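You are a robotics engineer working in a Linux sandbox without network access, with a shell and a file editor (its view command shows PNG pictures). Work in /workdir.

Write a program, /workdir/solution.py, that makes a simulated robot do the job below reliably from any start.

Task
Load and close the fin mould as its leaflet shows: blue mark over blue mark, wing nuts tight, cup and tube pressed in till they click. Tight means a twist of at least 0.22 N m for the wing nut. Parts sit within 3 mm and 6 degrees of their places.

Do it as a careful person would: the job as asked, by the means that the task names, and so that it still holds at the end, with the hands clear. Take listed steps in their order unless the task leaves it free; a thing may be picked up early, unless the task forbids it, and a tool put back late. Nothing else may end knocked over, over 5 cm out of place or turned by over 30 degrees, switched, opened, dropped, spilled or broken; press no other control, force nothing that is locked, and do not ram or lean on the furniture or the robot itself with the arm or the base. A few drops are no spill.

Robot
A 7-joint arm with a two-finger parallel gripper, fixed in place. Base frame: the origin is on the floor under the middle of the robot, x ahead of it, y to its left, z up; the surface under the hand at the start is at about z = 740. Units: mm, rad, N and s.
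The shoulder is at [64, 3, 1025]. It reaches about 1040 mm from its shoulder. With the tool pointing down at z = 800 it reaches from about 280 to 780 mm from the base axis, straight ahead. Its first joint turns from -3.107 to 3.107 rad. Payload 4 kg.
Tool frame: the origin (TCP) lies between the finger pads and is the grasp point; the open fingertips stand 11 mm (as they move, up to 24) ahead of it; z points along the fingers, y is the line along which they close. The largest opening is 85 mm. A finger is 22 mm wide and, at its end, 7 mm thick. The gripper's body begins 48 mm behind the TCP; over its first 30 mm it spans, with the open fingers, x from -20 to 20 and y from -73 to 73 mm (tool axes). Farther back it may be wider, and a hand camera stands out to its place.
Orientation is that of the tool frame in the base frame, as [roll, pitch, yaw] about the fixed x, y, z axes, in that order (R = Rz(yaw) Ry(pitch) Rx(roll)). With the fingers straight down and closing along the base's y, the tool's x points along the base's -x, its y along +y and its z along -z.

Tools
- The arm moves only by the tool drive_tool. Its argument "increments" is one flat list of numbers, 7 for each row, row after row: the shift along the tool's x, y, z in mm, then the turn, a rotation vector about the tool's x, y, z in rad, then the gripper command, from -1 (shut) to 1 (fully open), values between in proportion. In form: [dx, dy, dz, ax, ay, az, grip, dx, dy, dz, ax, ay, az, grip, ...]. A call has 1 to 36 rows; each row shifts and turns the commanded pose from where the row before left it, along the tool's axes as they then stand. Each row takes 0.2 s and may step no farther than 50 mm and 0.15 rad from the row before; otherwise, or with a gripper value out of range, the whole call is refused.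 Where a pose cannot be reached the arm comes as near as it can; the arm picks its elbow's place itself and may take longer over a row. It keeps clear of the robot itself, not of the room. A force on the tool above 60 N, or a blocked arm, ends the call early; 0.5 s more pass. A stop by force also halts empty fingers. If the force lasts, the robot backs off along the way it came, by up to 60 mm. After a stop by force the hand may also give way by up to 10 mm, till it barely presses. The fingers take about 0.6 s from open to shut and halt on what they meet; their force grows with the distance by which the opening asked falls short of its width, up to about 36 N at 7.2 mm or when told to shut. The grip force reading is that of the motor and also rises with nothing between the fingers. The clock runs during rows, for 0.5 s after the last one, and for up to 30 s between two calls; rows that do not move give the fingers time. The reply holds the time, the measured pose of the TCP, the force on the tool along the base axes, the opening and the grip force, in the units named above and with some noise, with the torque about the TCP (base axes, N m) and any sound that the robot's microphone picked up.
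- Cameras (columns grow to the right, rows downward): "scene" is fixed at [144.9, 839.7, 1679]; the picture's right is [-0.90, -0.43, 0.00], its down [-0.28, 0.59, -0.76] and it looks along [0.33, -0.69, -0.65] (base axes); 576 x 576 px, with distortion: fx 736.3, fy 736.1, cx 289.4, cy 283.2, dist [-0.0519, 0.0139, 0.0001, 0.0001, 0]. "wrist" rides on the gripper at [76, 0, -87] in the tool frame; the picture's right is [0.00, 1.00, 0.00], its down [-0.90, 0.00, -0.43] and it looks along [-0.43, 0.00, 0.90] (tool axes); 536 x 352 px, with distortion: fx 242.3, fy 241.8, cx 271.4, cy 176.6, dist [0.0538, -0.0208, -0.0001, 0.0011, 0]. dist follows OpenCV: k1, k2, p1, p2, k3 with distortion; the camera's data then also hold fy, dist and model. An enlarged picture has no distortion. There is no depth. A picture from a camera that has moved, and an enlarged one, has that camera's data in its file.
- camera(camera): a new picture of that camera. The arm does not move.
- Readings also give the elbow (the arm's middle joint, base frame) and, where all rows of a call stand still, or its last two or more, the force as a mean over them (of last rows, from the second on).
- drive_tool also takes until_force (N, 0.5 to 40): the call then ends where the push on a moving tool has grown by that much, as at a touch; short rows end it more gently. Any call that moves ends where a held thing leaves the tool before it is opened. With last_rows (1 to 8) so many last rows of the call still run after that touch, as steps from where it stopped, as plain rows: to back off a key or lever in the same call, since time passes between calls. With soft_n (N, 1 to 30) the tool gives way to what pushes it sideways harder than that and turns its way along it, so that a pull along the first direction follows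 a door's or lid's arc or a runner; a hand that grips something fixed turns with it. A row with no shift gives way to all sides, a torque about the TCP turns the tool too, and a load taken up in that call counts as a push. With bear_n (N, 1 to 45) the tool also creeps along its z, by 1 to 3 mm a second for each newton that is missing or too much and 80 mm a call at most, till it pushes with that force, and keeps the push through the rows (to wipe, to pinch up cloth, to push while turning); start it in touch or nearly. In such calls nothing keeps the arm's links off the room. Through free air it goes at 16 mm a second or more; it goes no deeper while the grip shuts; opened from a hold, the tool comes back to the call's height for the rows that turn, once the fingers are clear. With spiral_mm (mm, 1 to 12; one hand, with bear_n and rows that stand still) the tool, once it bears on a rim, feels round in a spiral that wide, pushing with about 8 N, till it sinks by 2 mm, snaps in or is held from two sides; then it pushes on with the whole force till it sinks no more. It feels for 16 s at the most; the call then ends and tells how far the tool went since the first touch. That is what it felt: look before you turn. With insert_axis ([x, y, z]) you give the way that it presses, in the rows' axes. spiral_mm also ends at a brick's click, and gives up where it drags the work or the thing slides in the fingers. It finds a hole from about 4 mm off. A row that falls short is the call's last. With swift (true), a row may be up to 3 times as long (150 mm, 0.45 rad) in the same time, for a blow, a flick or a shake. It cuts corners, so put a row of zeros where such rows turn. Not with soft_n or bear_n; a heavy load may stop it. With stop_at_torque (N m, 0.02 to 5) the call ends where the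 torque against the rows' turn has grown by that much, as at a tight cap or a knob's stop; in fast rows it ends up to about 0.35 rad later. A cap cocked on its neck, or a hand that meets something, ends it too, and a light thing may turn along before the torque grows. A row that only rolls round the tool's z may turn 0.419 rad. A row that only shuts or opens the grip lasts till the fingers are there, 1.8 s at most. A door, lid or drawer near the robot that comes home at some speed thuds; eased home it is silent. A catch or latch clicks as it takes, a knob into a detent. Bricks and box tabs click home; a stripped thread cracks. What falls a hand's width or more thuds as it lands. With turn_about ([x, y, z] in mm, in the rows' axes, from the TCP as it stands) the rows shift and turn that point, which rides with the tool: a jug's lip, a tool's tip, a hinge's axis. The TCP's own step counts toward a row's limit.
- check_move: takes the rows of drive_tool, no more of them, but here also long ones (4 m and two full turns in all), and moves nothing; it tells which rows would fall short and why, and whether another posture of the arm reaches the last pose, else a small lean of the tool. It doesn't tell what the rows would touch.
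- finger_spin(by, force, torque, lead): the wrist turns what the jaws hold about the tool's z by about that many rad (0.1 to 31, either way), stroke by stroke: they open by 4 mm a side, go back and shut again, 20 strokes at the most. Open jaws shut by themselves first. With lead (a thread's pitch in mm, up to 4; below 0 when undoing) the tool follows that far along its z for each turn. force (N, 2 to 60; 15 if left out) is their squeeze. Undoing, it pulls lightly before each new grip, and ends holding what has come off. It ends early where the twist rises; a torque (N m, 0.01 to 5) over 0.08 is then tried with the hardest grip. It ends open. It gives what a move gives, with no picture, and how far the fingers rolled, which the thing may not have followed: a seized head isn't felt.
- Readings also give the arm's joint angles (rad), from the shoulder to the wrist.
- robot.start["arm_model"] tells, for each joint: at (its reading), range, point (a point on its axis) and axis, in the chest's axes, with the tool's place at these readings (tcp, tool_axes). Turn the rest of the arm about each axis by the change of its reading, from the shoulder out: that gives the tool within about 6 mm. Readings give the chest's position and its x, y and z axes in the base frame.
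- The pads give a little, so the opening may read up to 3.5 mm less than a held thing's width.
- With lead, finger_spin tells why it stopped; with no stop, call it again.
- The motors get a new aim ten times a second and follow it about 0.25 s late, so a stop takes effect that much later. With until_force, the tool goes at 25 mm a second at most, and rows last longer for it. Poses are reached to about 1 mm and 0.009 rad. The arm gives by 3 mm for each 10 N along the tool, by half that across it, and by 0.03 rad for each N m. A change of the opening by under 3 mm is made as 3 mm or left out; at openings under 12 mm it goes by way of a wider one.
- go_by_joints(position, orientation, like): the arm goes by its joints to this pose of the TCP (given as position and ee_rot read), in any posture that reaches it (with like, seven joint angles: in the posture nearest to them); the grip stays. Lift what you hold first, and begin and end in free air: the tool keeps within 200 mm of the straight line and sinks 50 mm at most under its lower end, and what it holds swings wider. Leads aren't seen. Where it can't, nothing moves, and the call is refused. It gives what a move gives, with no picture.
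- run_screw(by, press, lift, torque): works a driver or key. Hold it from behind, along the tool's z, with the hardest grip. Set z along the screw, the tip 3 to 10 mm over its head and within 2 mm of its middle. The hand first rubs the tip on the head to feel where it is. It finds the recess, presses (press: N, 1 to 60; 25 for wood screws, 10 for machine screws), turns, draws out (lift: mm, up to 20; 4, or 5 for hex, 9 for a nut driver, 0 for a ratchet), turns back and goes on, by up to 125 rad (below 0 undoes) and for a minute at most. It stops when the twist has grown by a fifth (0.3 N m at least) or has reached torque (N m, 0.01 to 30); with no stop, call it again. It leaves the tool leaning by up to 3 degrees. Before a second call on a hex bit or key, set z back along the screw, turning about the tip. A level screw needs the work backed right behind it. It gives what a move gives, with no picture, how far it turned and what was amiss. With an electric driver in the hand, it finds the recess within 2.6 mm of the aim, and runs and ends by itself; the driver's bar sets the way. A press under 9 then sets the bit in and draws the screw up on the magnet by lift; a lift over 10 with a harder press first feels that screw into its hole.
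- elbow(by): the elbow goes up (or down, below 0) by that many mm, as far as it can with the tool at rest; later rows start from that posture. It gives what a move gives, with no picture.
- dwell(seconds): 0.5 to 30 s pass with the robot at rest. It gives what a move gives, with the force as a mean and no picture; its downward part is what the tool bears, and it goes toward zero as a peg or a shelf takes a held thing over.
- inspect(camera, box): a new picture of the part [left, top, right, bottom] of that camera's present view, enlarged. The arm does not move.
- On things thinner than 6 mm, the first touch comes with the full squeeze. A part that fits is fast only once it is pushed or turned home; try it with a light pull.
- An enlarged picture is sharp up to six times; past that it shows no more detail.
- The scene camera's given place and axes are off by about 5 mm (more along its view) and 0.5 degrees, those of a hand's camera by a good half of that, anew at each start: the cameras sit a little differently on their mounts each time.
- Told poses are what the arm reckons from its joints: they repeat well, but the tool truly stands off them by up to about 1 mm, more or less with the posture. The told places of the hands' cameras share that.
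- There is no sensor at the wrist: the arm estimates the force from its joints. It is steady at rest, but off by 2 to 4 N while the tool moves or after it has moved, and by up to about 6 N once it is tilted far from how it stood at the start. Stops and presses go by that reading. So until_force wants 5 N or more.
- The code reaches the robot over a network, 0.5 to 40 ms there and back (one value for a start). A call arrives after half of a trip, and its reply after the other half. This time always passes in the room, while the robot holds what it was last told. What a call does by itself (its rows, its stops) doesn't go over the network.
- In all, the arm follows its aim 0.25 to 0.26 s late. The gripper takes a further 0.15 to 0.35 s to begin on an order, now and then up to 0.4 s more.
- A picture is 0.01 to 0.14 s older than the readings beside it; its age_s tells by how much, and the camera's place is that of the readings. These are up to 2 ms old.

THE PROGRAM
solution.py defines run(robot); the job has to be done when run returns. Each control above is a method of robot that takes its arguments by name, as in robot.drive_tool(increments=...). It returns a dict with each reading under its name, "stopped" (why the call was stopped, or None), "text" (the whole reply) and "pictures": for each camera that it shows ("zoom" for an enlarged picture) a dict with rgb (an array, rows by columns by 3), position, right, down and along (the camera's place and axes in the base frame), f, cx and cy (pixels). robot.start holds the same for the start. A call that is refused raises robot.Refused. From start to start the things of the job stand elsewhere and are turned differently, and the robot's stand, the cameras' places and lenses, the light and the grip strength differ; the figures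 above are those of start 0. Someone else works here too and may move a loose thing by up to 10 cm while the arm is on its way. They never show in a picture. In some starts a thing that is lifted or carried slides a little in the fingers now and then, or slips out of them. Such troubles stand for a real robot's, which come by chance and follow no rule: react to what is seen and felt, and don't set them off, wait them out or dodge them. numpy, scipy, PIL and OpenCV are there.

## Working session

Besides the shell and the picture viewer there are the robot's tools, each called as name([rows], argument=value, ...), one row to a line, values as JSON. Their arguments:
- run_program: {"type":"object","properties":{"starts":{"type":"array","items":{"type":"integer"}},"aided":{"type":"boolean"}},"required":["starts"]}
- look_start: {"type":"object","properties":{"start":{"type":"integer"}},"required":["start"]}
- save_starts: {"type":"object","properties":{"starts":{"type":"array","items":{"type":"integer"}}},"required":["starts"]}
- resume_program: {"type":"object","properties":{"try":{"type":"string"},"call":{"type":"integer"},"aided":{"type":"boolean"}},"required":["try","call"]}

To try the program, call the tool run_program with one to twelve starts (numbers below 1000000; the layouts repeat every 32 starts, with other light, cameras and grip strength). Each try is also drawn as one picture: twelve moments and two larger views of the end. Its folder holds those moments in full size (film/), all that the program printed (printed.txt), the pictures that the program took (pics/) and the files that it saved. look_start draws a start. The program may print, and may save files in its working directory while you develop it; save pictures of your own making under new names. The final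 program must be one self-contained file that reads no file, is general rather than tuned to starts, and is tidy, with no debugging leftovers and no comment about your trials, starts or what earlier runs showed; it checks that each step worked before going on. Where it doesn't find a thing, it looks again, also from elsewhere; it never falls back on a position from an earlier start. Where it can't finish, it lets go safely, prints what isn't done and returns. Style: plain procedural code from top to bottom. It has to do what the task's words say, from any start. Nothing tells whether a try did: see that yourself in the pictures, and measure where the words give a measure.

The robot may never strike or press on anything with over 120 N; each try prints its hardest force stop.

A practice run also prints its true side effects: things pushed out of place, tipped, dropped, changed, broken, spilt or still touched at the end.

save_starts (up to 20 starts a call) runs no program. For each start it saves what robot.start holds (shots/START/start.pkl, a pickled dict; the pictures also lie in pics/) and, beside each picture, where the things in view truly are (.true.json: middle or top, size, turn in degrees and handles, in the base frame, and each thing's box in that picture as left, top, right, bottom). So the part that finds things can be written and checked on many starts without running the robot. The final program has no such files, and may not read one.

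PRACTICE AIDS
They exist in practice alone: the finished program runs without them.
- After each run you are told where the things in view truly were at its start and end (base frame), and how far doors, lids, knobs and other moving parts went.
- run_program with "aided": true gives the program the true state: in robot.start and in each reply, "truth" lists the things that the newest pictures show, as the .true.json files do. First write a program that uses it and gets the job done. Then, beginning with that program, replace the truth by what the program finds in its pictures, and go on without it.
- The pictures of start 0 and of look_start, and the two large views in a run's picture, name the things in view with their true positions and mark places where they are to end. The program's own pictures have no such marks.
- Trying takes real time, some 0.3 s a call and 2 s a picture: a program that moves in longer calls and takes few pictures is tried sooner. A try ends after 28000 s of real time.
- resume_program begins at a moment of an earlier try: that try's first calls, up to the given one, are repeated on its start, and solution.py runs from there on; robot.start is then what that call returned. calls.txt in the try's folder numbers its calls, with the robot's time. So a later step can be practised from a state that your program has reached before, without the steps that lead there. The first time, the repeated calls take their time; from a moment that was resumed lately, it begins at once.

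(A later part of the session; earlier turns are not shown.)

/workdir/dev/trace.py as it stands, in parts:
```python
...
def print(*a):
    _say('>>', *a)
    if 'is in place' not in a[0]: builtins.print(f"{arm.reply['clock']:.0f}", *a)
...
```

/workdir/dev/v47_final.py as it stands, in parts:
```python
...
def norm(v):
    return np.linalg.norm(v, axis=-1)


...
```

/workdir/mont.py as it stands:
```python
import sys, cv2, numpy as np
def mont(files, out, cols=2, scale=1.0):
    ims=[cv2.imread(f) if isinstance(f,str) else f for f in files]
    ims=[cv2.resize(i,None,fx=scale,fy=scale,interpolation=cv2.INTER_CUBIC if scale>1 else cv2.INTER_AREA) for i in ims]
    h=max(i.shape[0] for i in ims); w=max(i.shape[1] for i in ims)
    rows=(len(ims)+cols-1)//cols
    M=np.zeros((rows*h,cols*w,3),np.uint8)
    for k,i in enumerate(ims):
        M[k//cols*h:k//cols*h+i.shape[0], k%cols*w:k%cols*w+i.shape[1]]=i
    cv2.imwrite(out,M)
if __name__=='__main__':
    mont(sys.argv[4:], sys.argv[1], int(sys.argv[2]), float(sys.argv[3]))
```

View /workdir/runs/047_start209/film.png

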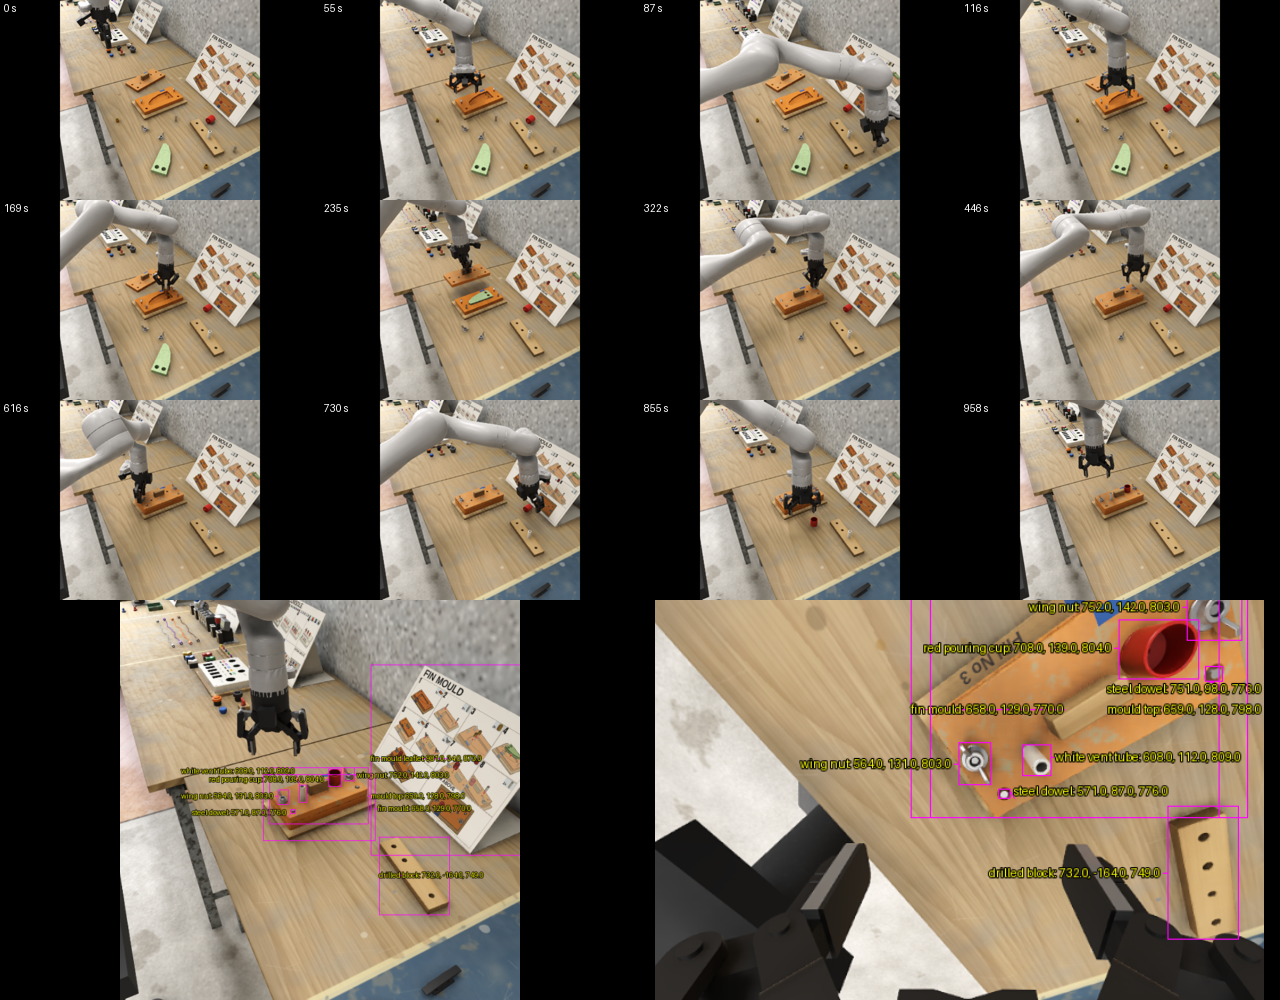

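```bash
cd /workdir && cat > dev/check47.py <<'EOF'
import numpy as np
# mould(x,y,deg), top(x,y,z,deg), dowels, nuts, cup, tube  (from the run's truth lines)
R={
200:((427,157,-86),(427,157,798,-87),[(457,249,776),(469,69,776)],[(425,63,803),(413,250,803)],(416,206,804),(444,106,809)),
201:((606,53,-178),(606,53,798,-178),[(518,13,776)],[(512,57,803),(700,64,803)],(655,63,804),(554,38,809)),
202:((539,42,88),(539,42,798,88),[(506,133,776),(500,-47,776)],[(544,-52,803),(550,136,803)],(546,-8,804),(528,94,809)),
203:((500,9,-89),(499,10,798,-89),[(533,100,776),(538,-80,776)],[(489,103,803),(494,-85,803)],(490,59,804),(513,-42,809)),
204:((526,64,-93),(526,64,798,-93),[(558,-27,776),(566,152,776)],[(522,159,803),(514,-29,803)],(521,114,804),(537,11,809)),
205:((521,228,-15),(521,228,798,-15),[(444,287,776),(617,239,776)],[(609,195,803),(428,245,803)],(471,234,804),(575,227,809)),
206:((533,74,-108),(532,74,798,-108),[(539,-23,776),(595,148,776)],[(496,-13,803),(555,166,803)],(540,124,804),(528,20,809)),
207:((645,105,-180),(645,105,798,-180),[(555,69,776),(735,70,776)],[(739,113,803),(551,112,803)],(695,114,804),(594,92,809)),
208:((623,107,-165),(624,107,798,-165),[(546,49,776)],[(712,139,803),(530,91,803)],(670,128,804),(577,81,809)),
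209:((658,129,-176),(659,128,798,-176),[(571,87,776),(751,98,776)],[(752,142,803),(564,131,803)],(708,139,804),(608,112,809)),
210:((679,14,-30),(679,13,798,-31),[(619,90,776),(774,-1,776)],[(594,54,803),(756,-41,803)],(631,32,804),(730,-2,809)),
211:((435,123,75),(435,123,798,75),[(423,219,776),(378,45,776)],[(466,212,803),(419,30,803)],(430,72,804),(436,176,809)),
}
for s,(m,t,d,n,c,u) in R.items():
    a=np.radians(m[2]); M=np.array([[np.cos(a),np.sin(a)],[-np.sin(a),np.cos(a)]])
    loc=lambda p:M@(np.array(p[:2])-m[:2])
    e=lambda p,goals:min(np.linalg.norm(loc(p)-g) for g in goals)
    print(s,'top %.1f %d deg'%(e(t,[(0,0)]),t[3]-m[2]),'dowel',[round(e(p,[(-90,36),(90,36)]),1) for p in d],'nut',[round(e(p,[(-94,-8),(94,-8)]),1) for p in n],'cup %.1f tube %.1f'%(e(c,[(-50,-8)]),e(u,[(52,13)])))
EOF
python3 dev/check47.py; ls runs/047_start200/pics | head -5; ls runs/047_start200/pics | wc -l; sed -n 1,3p runs/047_start200/calls.txt; cat dev/fin.py | head -60
```

```text
200 top 0.0 -1 deg dowel [np.float64(0.5), np.float64(0.8)] nut [np.float64(0.7), np.float64(0.6)] cup 0.6 tube 0.4
201 top 0.0 0 deg dowel [np.float64(1.1)] nut [np.float64(0.7), np.float64(0.4)] cup 0.7 tube 0.5
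202 top 0.0 0 deg dowel [np.float64(0.3), np.float64(0.3)] nut [np.float64(0.4), np.float64(0.4)] cup 0.8 tube 0.5
203 top 1.4 0 deg dowel [np.float64(1.5), np.float64(0.6)] nut [np.float64(1.4), np.float64(0.4)] cup 1.1 tube 1.2
204 top 0.0 0 deg dowel [np.float64(1.1), np.float64(0.7)] nut [np.float64(1.2), np.float64(1.0)] cup 0.5 tube 0.8
205 top 0.0 0 deg dowel [np.float64(1.1), np.float64(0.5)] nut [np.float64(1.2), np.float64(0.4)] cup 0.9 tube 0.4
206 top 1.0 0 deg dowel [np.float64(0.5), np.float64(0.5)] nut [np.float64(0.4), np.float64(0.6)] cup 0.8 tube 1.4
207 top 0.0 0 deg dowel [np.float64(0.0), np.float64(1.0)] nut [np.float64(0.0), np.float64(1.0)] cup 1.0 tube 1.0
208 top 1.0 0 deg dowel [np.float64(0.6)] nut [np.float64(0.3), np.float64(0.6)] cup 0.8 tube 0.9
209 top 1.4 0 deg dowel [np.float64(0.3), np.float64(1.5)] nut [np.float64(1.7), np.float64(0.7)] cup 1.6 tube 1.0
210 top 1.0 -1 deg dowel [np.float64(0.2), np.float64(1.5)] nut [np.float64(0.4), np.float64(1.1)] cup 0.7 tube 1.4
211 top 0.0 0 deg dowel [np.float64(0.6), np.float64(1.1)] nut [np.float64(1.1), np.float64(0.6)] cup 0.7 tube 0.6
000_scene.json
000_scene.png
000_wrist.json
000_wrist.png
001_wrist.json
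290
1 0.0 s camera
2 1.4 s drive_tool
3 2.4 s drive_tool
exec(open('/workdir/dev/off.py').read())
import json
_s=pickle.load(open('/workdir/shots/100/start.pkl','rb'))
lens.nominal=inv(tool_of(_s))@cam_of(_s['pictures']['wrist'])
def pic_of(f):
    p=json.load(open(f[:-4]+'.json')); p={k:np.array(v) if isinstance(v,list) else v for k,v in p.items()}; p['rgb']=np.ascontiguousarray(cv2.imread(f)[:,:,::-1]); return p
def files(run): return sorted(glob.glob(f'/workdir/runs/{run}/pics/*_zoom.png'),key=lambda f:int(f.split('/')[-1].split('_')[0]))
def views_of(run,a,b,width=85):
    out=[]
    for f in files(run)[a:b]:
        p=pic_of(f); C=cam_of(p); C[:3,:3]=Rotation.from_matrix(C[:3,:3]).as_matrix()
        v=make_view(p,C@inv(lens.nominal),width); v.file=f; out.append(v)
    return out
def reset():
    lens.mount,lens.scale=np.eye(4),1.0; lens.gains=np.ones(3,np.float32)
    world.mould, world.mishap, world.scans, world.misses, world.first_views = None, None, 0, dict.fromkeys(LOOKS, 0), []
    world.done, world.loose, world.leaflet, world.obstacles, world.mirages, world.shoves = [], [], [], [], [], []; world.failed_grips=[]
def first_survey(run, stop=False):
    reset(); vs=views_of(run,0,27); cal=views_of(run,27,35); it=iter(cal)
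    g=globals(); g['scan']=lambda: vs; g['travel']=lambda *a: None; g['look']=lambda *a,**k: next(it)
    arm.shoulder=np.array([64,3,1025.])
    survey(); return vs
def things(): return ' '.join(f"{t.kind}{sh(t.T)}" for t in world.loose)
def arm_from(s):
    st=pickle.load(open(f'/workdir/shots/{s}/start.pkl','rb')); arm.held=None; arm.clicked=False; st.setdefault('text',''); note(st); set_opening(85)
    joints = np.array(st['arm_model']['point'])
    arm.shoulder = np.array(st['chest position']) + (*joints[0, :2], joints[1, 2])
    arm.upper, arm.fore = norm(joints[3] - joints[1]), norm(joints[5] - joints[3])
    arm.hand = norm(st['arm_model']['tcp'] - joints[5])
def ws(w): return 'NOWAY' if w.cost>50 else f"c{w.cost:.2f} w{w.width} o{w.opening} pick{sh(w.start@w.grip)} place{sh(w.goal@w.grip)} direct={getattr(w,'direct',None)}"
```

```bash
cd /workdir && cat > dev/corepics.py <<'EOF'
import sys,glob,cv2,numpy as np,json
run=sys.argv[1]; out=[]
for d in sorted(glob.glob(f'/workdir/runs/{run}_start*')):
    fs=sorted(glob.glob(d+'/pics/*_zoom.png'),key=lambda f:int(f.split('/')[-1].split('_')[0]))
    sh=[]
    for f in fs:
        im=cv2.resize(cv2.imread(f),None,fx=.25,fy=.25).astype(np.float32)+8
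        b,g,r=im[...,0],im[...,1],im[...,2]
        sh.append(((g>r*0.98)&(g>b*1.12)&(g>90)).mean())
    idx=[i for i,s in enumerate(sh) if s>0.045 and i>40]
    # last run of consecutive green pictures
    last=idx[-1]
    for k in (last-1,):
        im=cv2.resize(cv2.imread(fs[k]),(420,276),interpolation=cv2.INTER_AREA)
        cv2.putText(im,d[-3:]+' '+fs[k].split('/')[-1][:3],(5,20),0,0.6,(0,255,255),2); out.append(im)
while len(out)%3: out.append(out[0]*0)
cv2.imwrite('/workdir/dev/corepics.png',np.vstack([np.hstack(out[i:i+3]) for i in range(0,len(out),3)]))
EOF
python3 dev/corepics.py 047
```

```text
(no output)
```

View /workdir/dev/corepics.png

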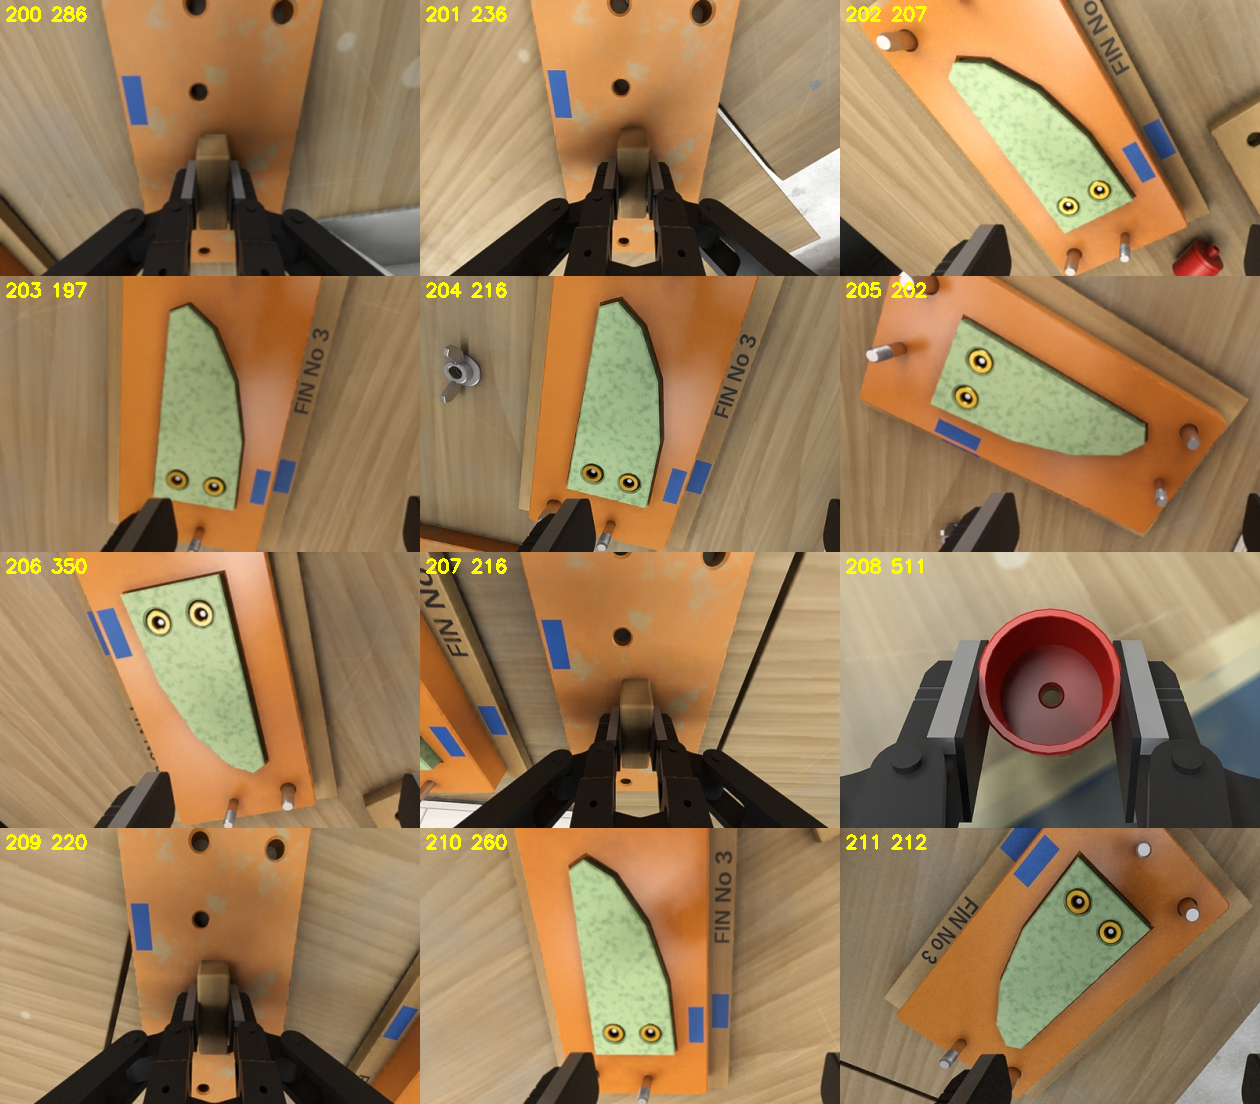

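```bash
cd /workdir && cat > dev/corepics.py <<'EOF'
import sys,glob,cv2,numpy as np,json
run=sys.argv[1]; only=sys.argv[2:]; out=[]
for d in sorted(glob.glob(f'/workdir/runs/{run}_start*')):
    if only and d.split('start')[-1] not in only: continue
    fs=sorted(glob.glob(d+'/pics/*_zoom.png'),key=lambda f:int(f.split('/')[-1].split('_')[0]))
    best=None
    for i,f in enumerate(fs):
        im=cv2.resize(cv2.imread(f),None,fx=.25,fy=.25).astype(np.float32)+8
        b,g,r=im[...,0],im[...,1],im[...,2]
        if i>40 and ((g>r*1.02)&(g>b*1.12)&(g>90)).mean()>0.04 and ((r>1.35*g)&(g>1.2*b)&(r>130)).mean()>0.12: best=i
    im=cv2.resize(cv2.imread(fs[best]),(420,276),interpolation=cv2.INTER_AREA)
    cv2.putText(im,d[-3:]+' '+fs[best].split('/')[-1][:3],(5,20),0,0.6,(0,255,255),2); out.append(im)
while len(out)%3: out.append(out[0]*0)
cv2.imwrite('/workdir/dev/corepics.png',np.vstack([np.hstack(out[i:i+3]) for i in range(0,len(out),3)]))
EOF
python3 dev/corepics.py 047 200 201 207 208 209; grep -n "go_by_joints" runs/047_start209/calls.txt runs/047_start200/calls.txt runs/047_start210/calls.txt; ls runs/047_start209/pics/*_zoom.png | sed 's/.*\///' | cut -c1-3 | tr '\n' ' '
```

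```text
runs/047_start209/calls.txt:5:5 6.2 s go_by_joints
runs/047_start209/calls.txt:441:441 660.7 s go_by_joints
runs/047_start209/calls.txt:495:495 707.2 s go_by_joints
runs/047_start209/calls.txt:606:606 829.4 s go_by_joints
runs/047_start200/calls.txt:5:5 6.8 s go_by_joints
runs/047_start200/calls.txt:171:171 210.9 s go_by_joints
runs/047_start210/calls.txt:5:5 6.1 s go_by_joints
runs/047_start210/calls.txt:132:132 153.6 s go_by_joints
009 010 011 014 015 016 018 019 020 022 023 024 026 027 028 031 032 033 035 036 037 039 040 041 043 044 045 048 049 051 052 055 056 058 059 063 071 075 076 087 090 092 103 107 108 120 122 124 131 135 136 146 148 151 159 163 164 174 177 181 188 193 194 196 197 208 211 213 220 224 226 236 238 240 250 253 254 279 282 360 362 364 368 371 372 389 391 477 479 482 484 492 493 494 496 497 498 500 501 502 504 505 506 508 509 510 512 513 514 516 517 518 520 521 522 524 525 526 529 531 533 535 537 539 546 547 548 550 551 552 554 555 556 558 559 560 562 563 564 566 567 568 570 571 572 574 575 576 578 579 580 583 585 587 589 591 593 595 603 606 615 617 619 627 630 636 638 640 650 660 661 662 664 665 666 668 669 670 672 673 674 676 677 678 680 681 682 684 685 686 688 689 690 692 693 694 696 699 701 703 705 707 709 713 716 717 726 728 743 745 747 752 755 756 767 769 780 782 
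```

View /workdir/dev/corepics.png

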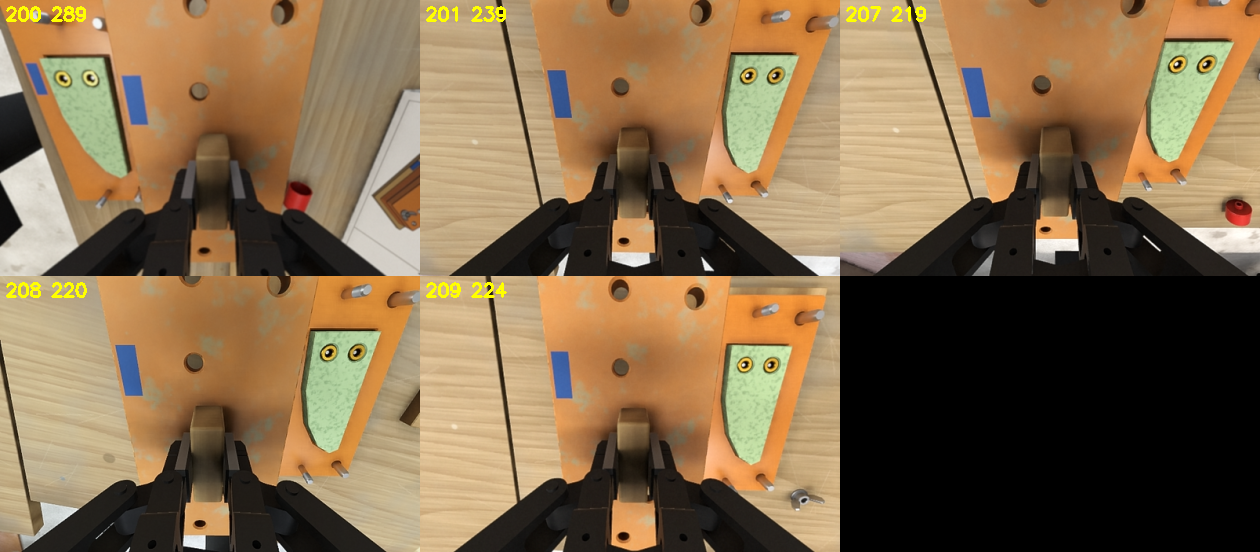

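```bash
cd /workdir && P=runs/047_start209/pics; python3 mont.py dev/m1.png 4 0.55 $P/492_zoom.png $P/493_zoom.png $P/494_zoom.png $P/531_zoom.png $P/533_zoom.png $P/535_zoom.png $P/537_zoom.png $P/539_zoom.png $P/583_zoom.png $P/585_zoom.png $P/587_zoom.png $P/589_zoom.png $P/591_zoom.png $P/593_zoom.png $P/595_zoom.png $P/603_zoom.png $P/477_zoom.png $P/479_zoom.png $P/482_zoom.png $P/484_zoom.png; python3 -c "
import cv2;print(cv2.imread('/workdir/dev/m1.png').shape)"; sed -n 425,441p runs/047_start209/calls.txt; ls runs/047_start200/pics/*_zoom.png | sed 's/.*\///' | cut -c1-3 | tr '\n' ' '; sed -n 155,172p runs/047_start200/calls.txt
```

```text
(965, 1180, 3)
425 637.7 s drive_tool
426 638.9 s drive_tool
427 640.2 s drive_tool
428 641.5 s drive_tool
429 644.6 s elbow
430 646.1 s drive_tool
431 646.1 s inspect
432 647.5 s drive_tool
433 647.6 s inspect
434 651.3 s drive_tool
435 651.4 s inspect
436 652.8 s drive_tool
437 652.9 s inspect
438 655.3 s drive_tool
439 656.2 s drive_tool
440 658.1 s drive_tool
441 660.7 s go_by_joints
009 010 011 014 015 016 018 019 020 022 023 024 026 027 028 031 032 033 035 036 037 039 040 041 043 044 045 048 049 051 052 055 056 058 059 063 073 077 078 089 091 094 101 105 106 116 119 121 130 134 135 145 147 150 158 164 165 175 177 179 200 201 202 204 205 206 209 210 211 213 214 215 217 218 219 221 222 223 225 226 227 229 230 231 233 234 235 238 240 242 244 246 248 251 259 263 264 273 275 278 286 289 292 294 303 305 308 316 319 320 338 340 424 426 428 437 441 442 459 461 541 543 545 547 549 560 563 564 566 567 578 580 592 594 596 604 607 608 618 620 630 632 155 181.3 s inspect
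156 186.4 s drive_tool
157 186.4 s inspect
158 187.4 s drive_tool
159 188.3 s drive_tool
160 189.2 s drive_tool
161 190.9 s drive_tool
162 191.8 s drive_tool
163 192.7 s drive_tool
164 193.6 s drive_tool
165 194.6 s drive_tool
166 196.1 s drive_tool
167 197.4 s drive_tool
168 200.5 s drive_tool
169 201.4 s drive_tool
170 202.3 s drive_tool
171 210.9 s go_by_joints
172 212.0 s drive_tool
```

View /workdir/dev/m1.png

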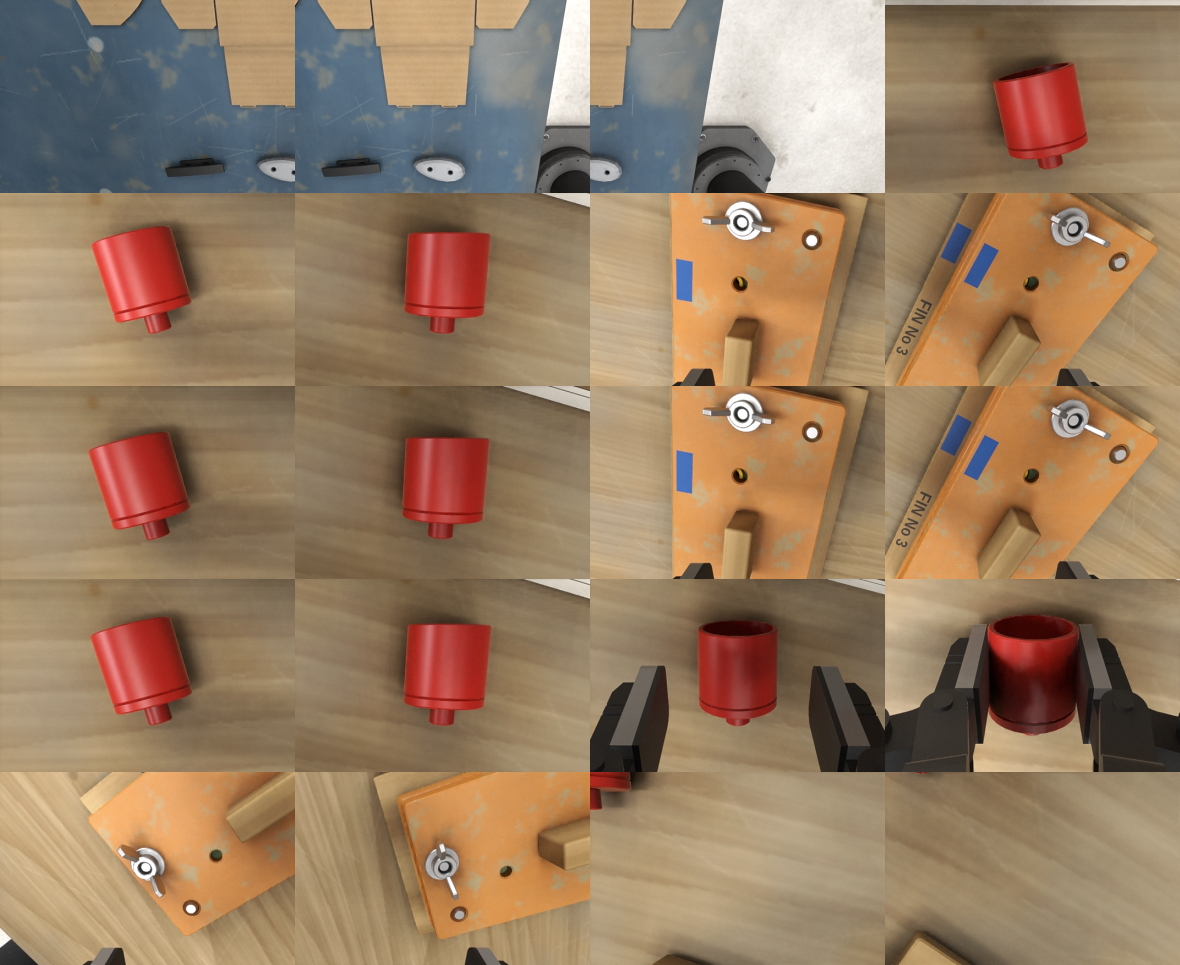

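```bash
cd /workdir && P=runs/047_start200/pics; python3 mont.py dev/m1.png 3 0.75 $P/175_zoom.png $P/177_zoom.png $P/179_zoom.png $P/238_zoom.png $P/240_zoom.png $P/242_zoom.png $P/246_zoom.png $P/251_zoom.png $P/259_zoom.png; ls $P | sed -n '/^17[5-9]\|^18\|^19/p' | tr '\n' ' '; sed -n 148,171p runs/047_start200/calls.txt | tr '\n' ';'
```

```text
175_zoom.json 175_zoom.png 177_zoom.json 177_zoom.png 179_zoom.json 179_zoom.png 148 173.1 s drive_tool;149 174.8 s drive_tool;150 175.9 s drive_tool;151 177.2 s drive_tool;152 179.7 s drive_tool;153 179.7 s inspect;154 181.3 s drive_tool;155 181.3 s inspect;156 186.4 s drive_tool;157 186.4 s inspect;158 187.4 s drive_tool;159 188.3 s drive_tool;160 189.2 s drive_tool;161 190.9 s drive_tool;162 191.8 s drive_tool;163 192.7 s drive_tool;164 193.6 s drive_tool;165 194.6 s drive_tool;166 196.1 s drive_tool;167 197.4 s drive_tool;168 200.5 s drive_tool;169 201.4 s drive_tool;170 202.3 s drive_tool;171 210.9 s go_by_joints;
```

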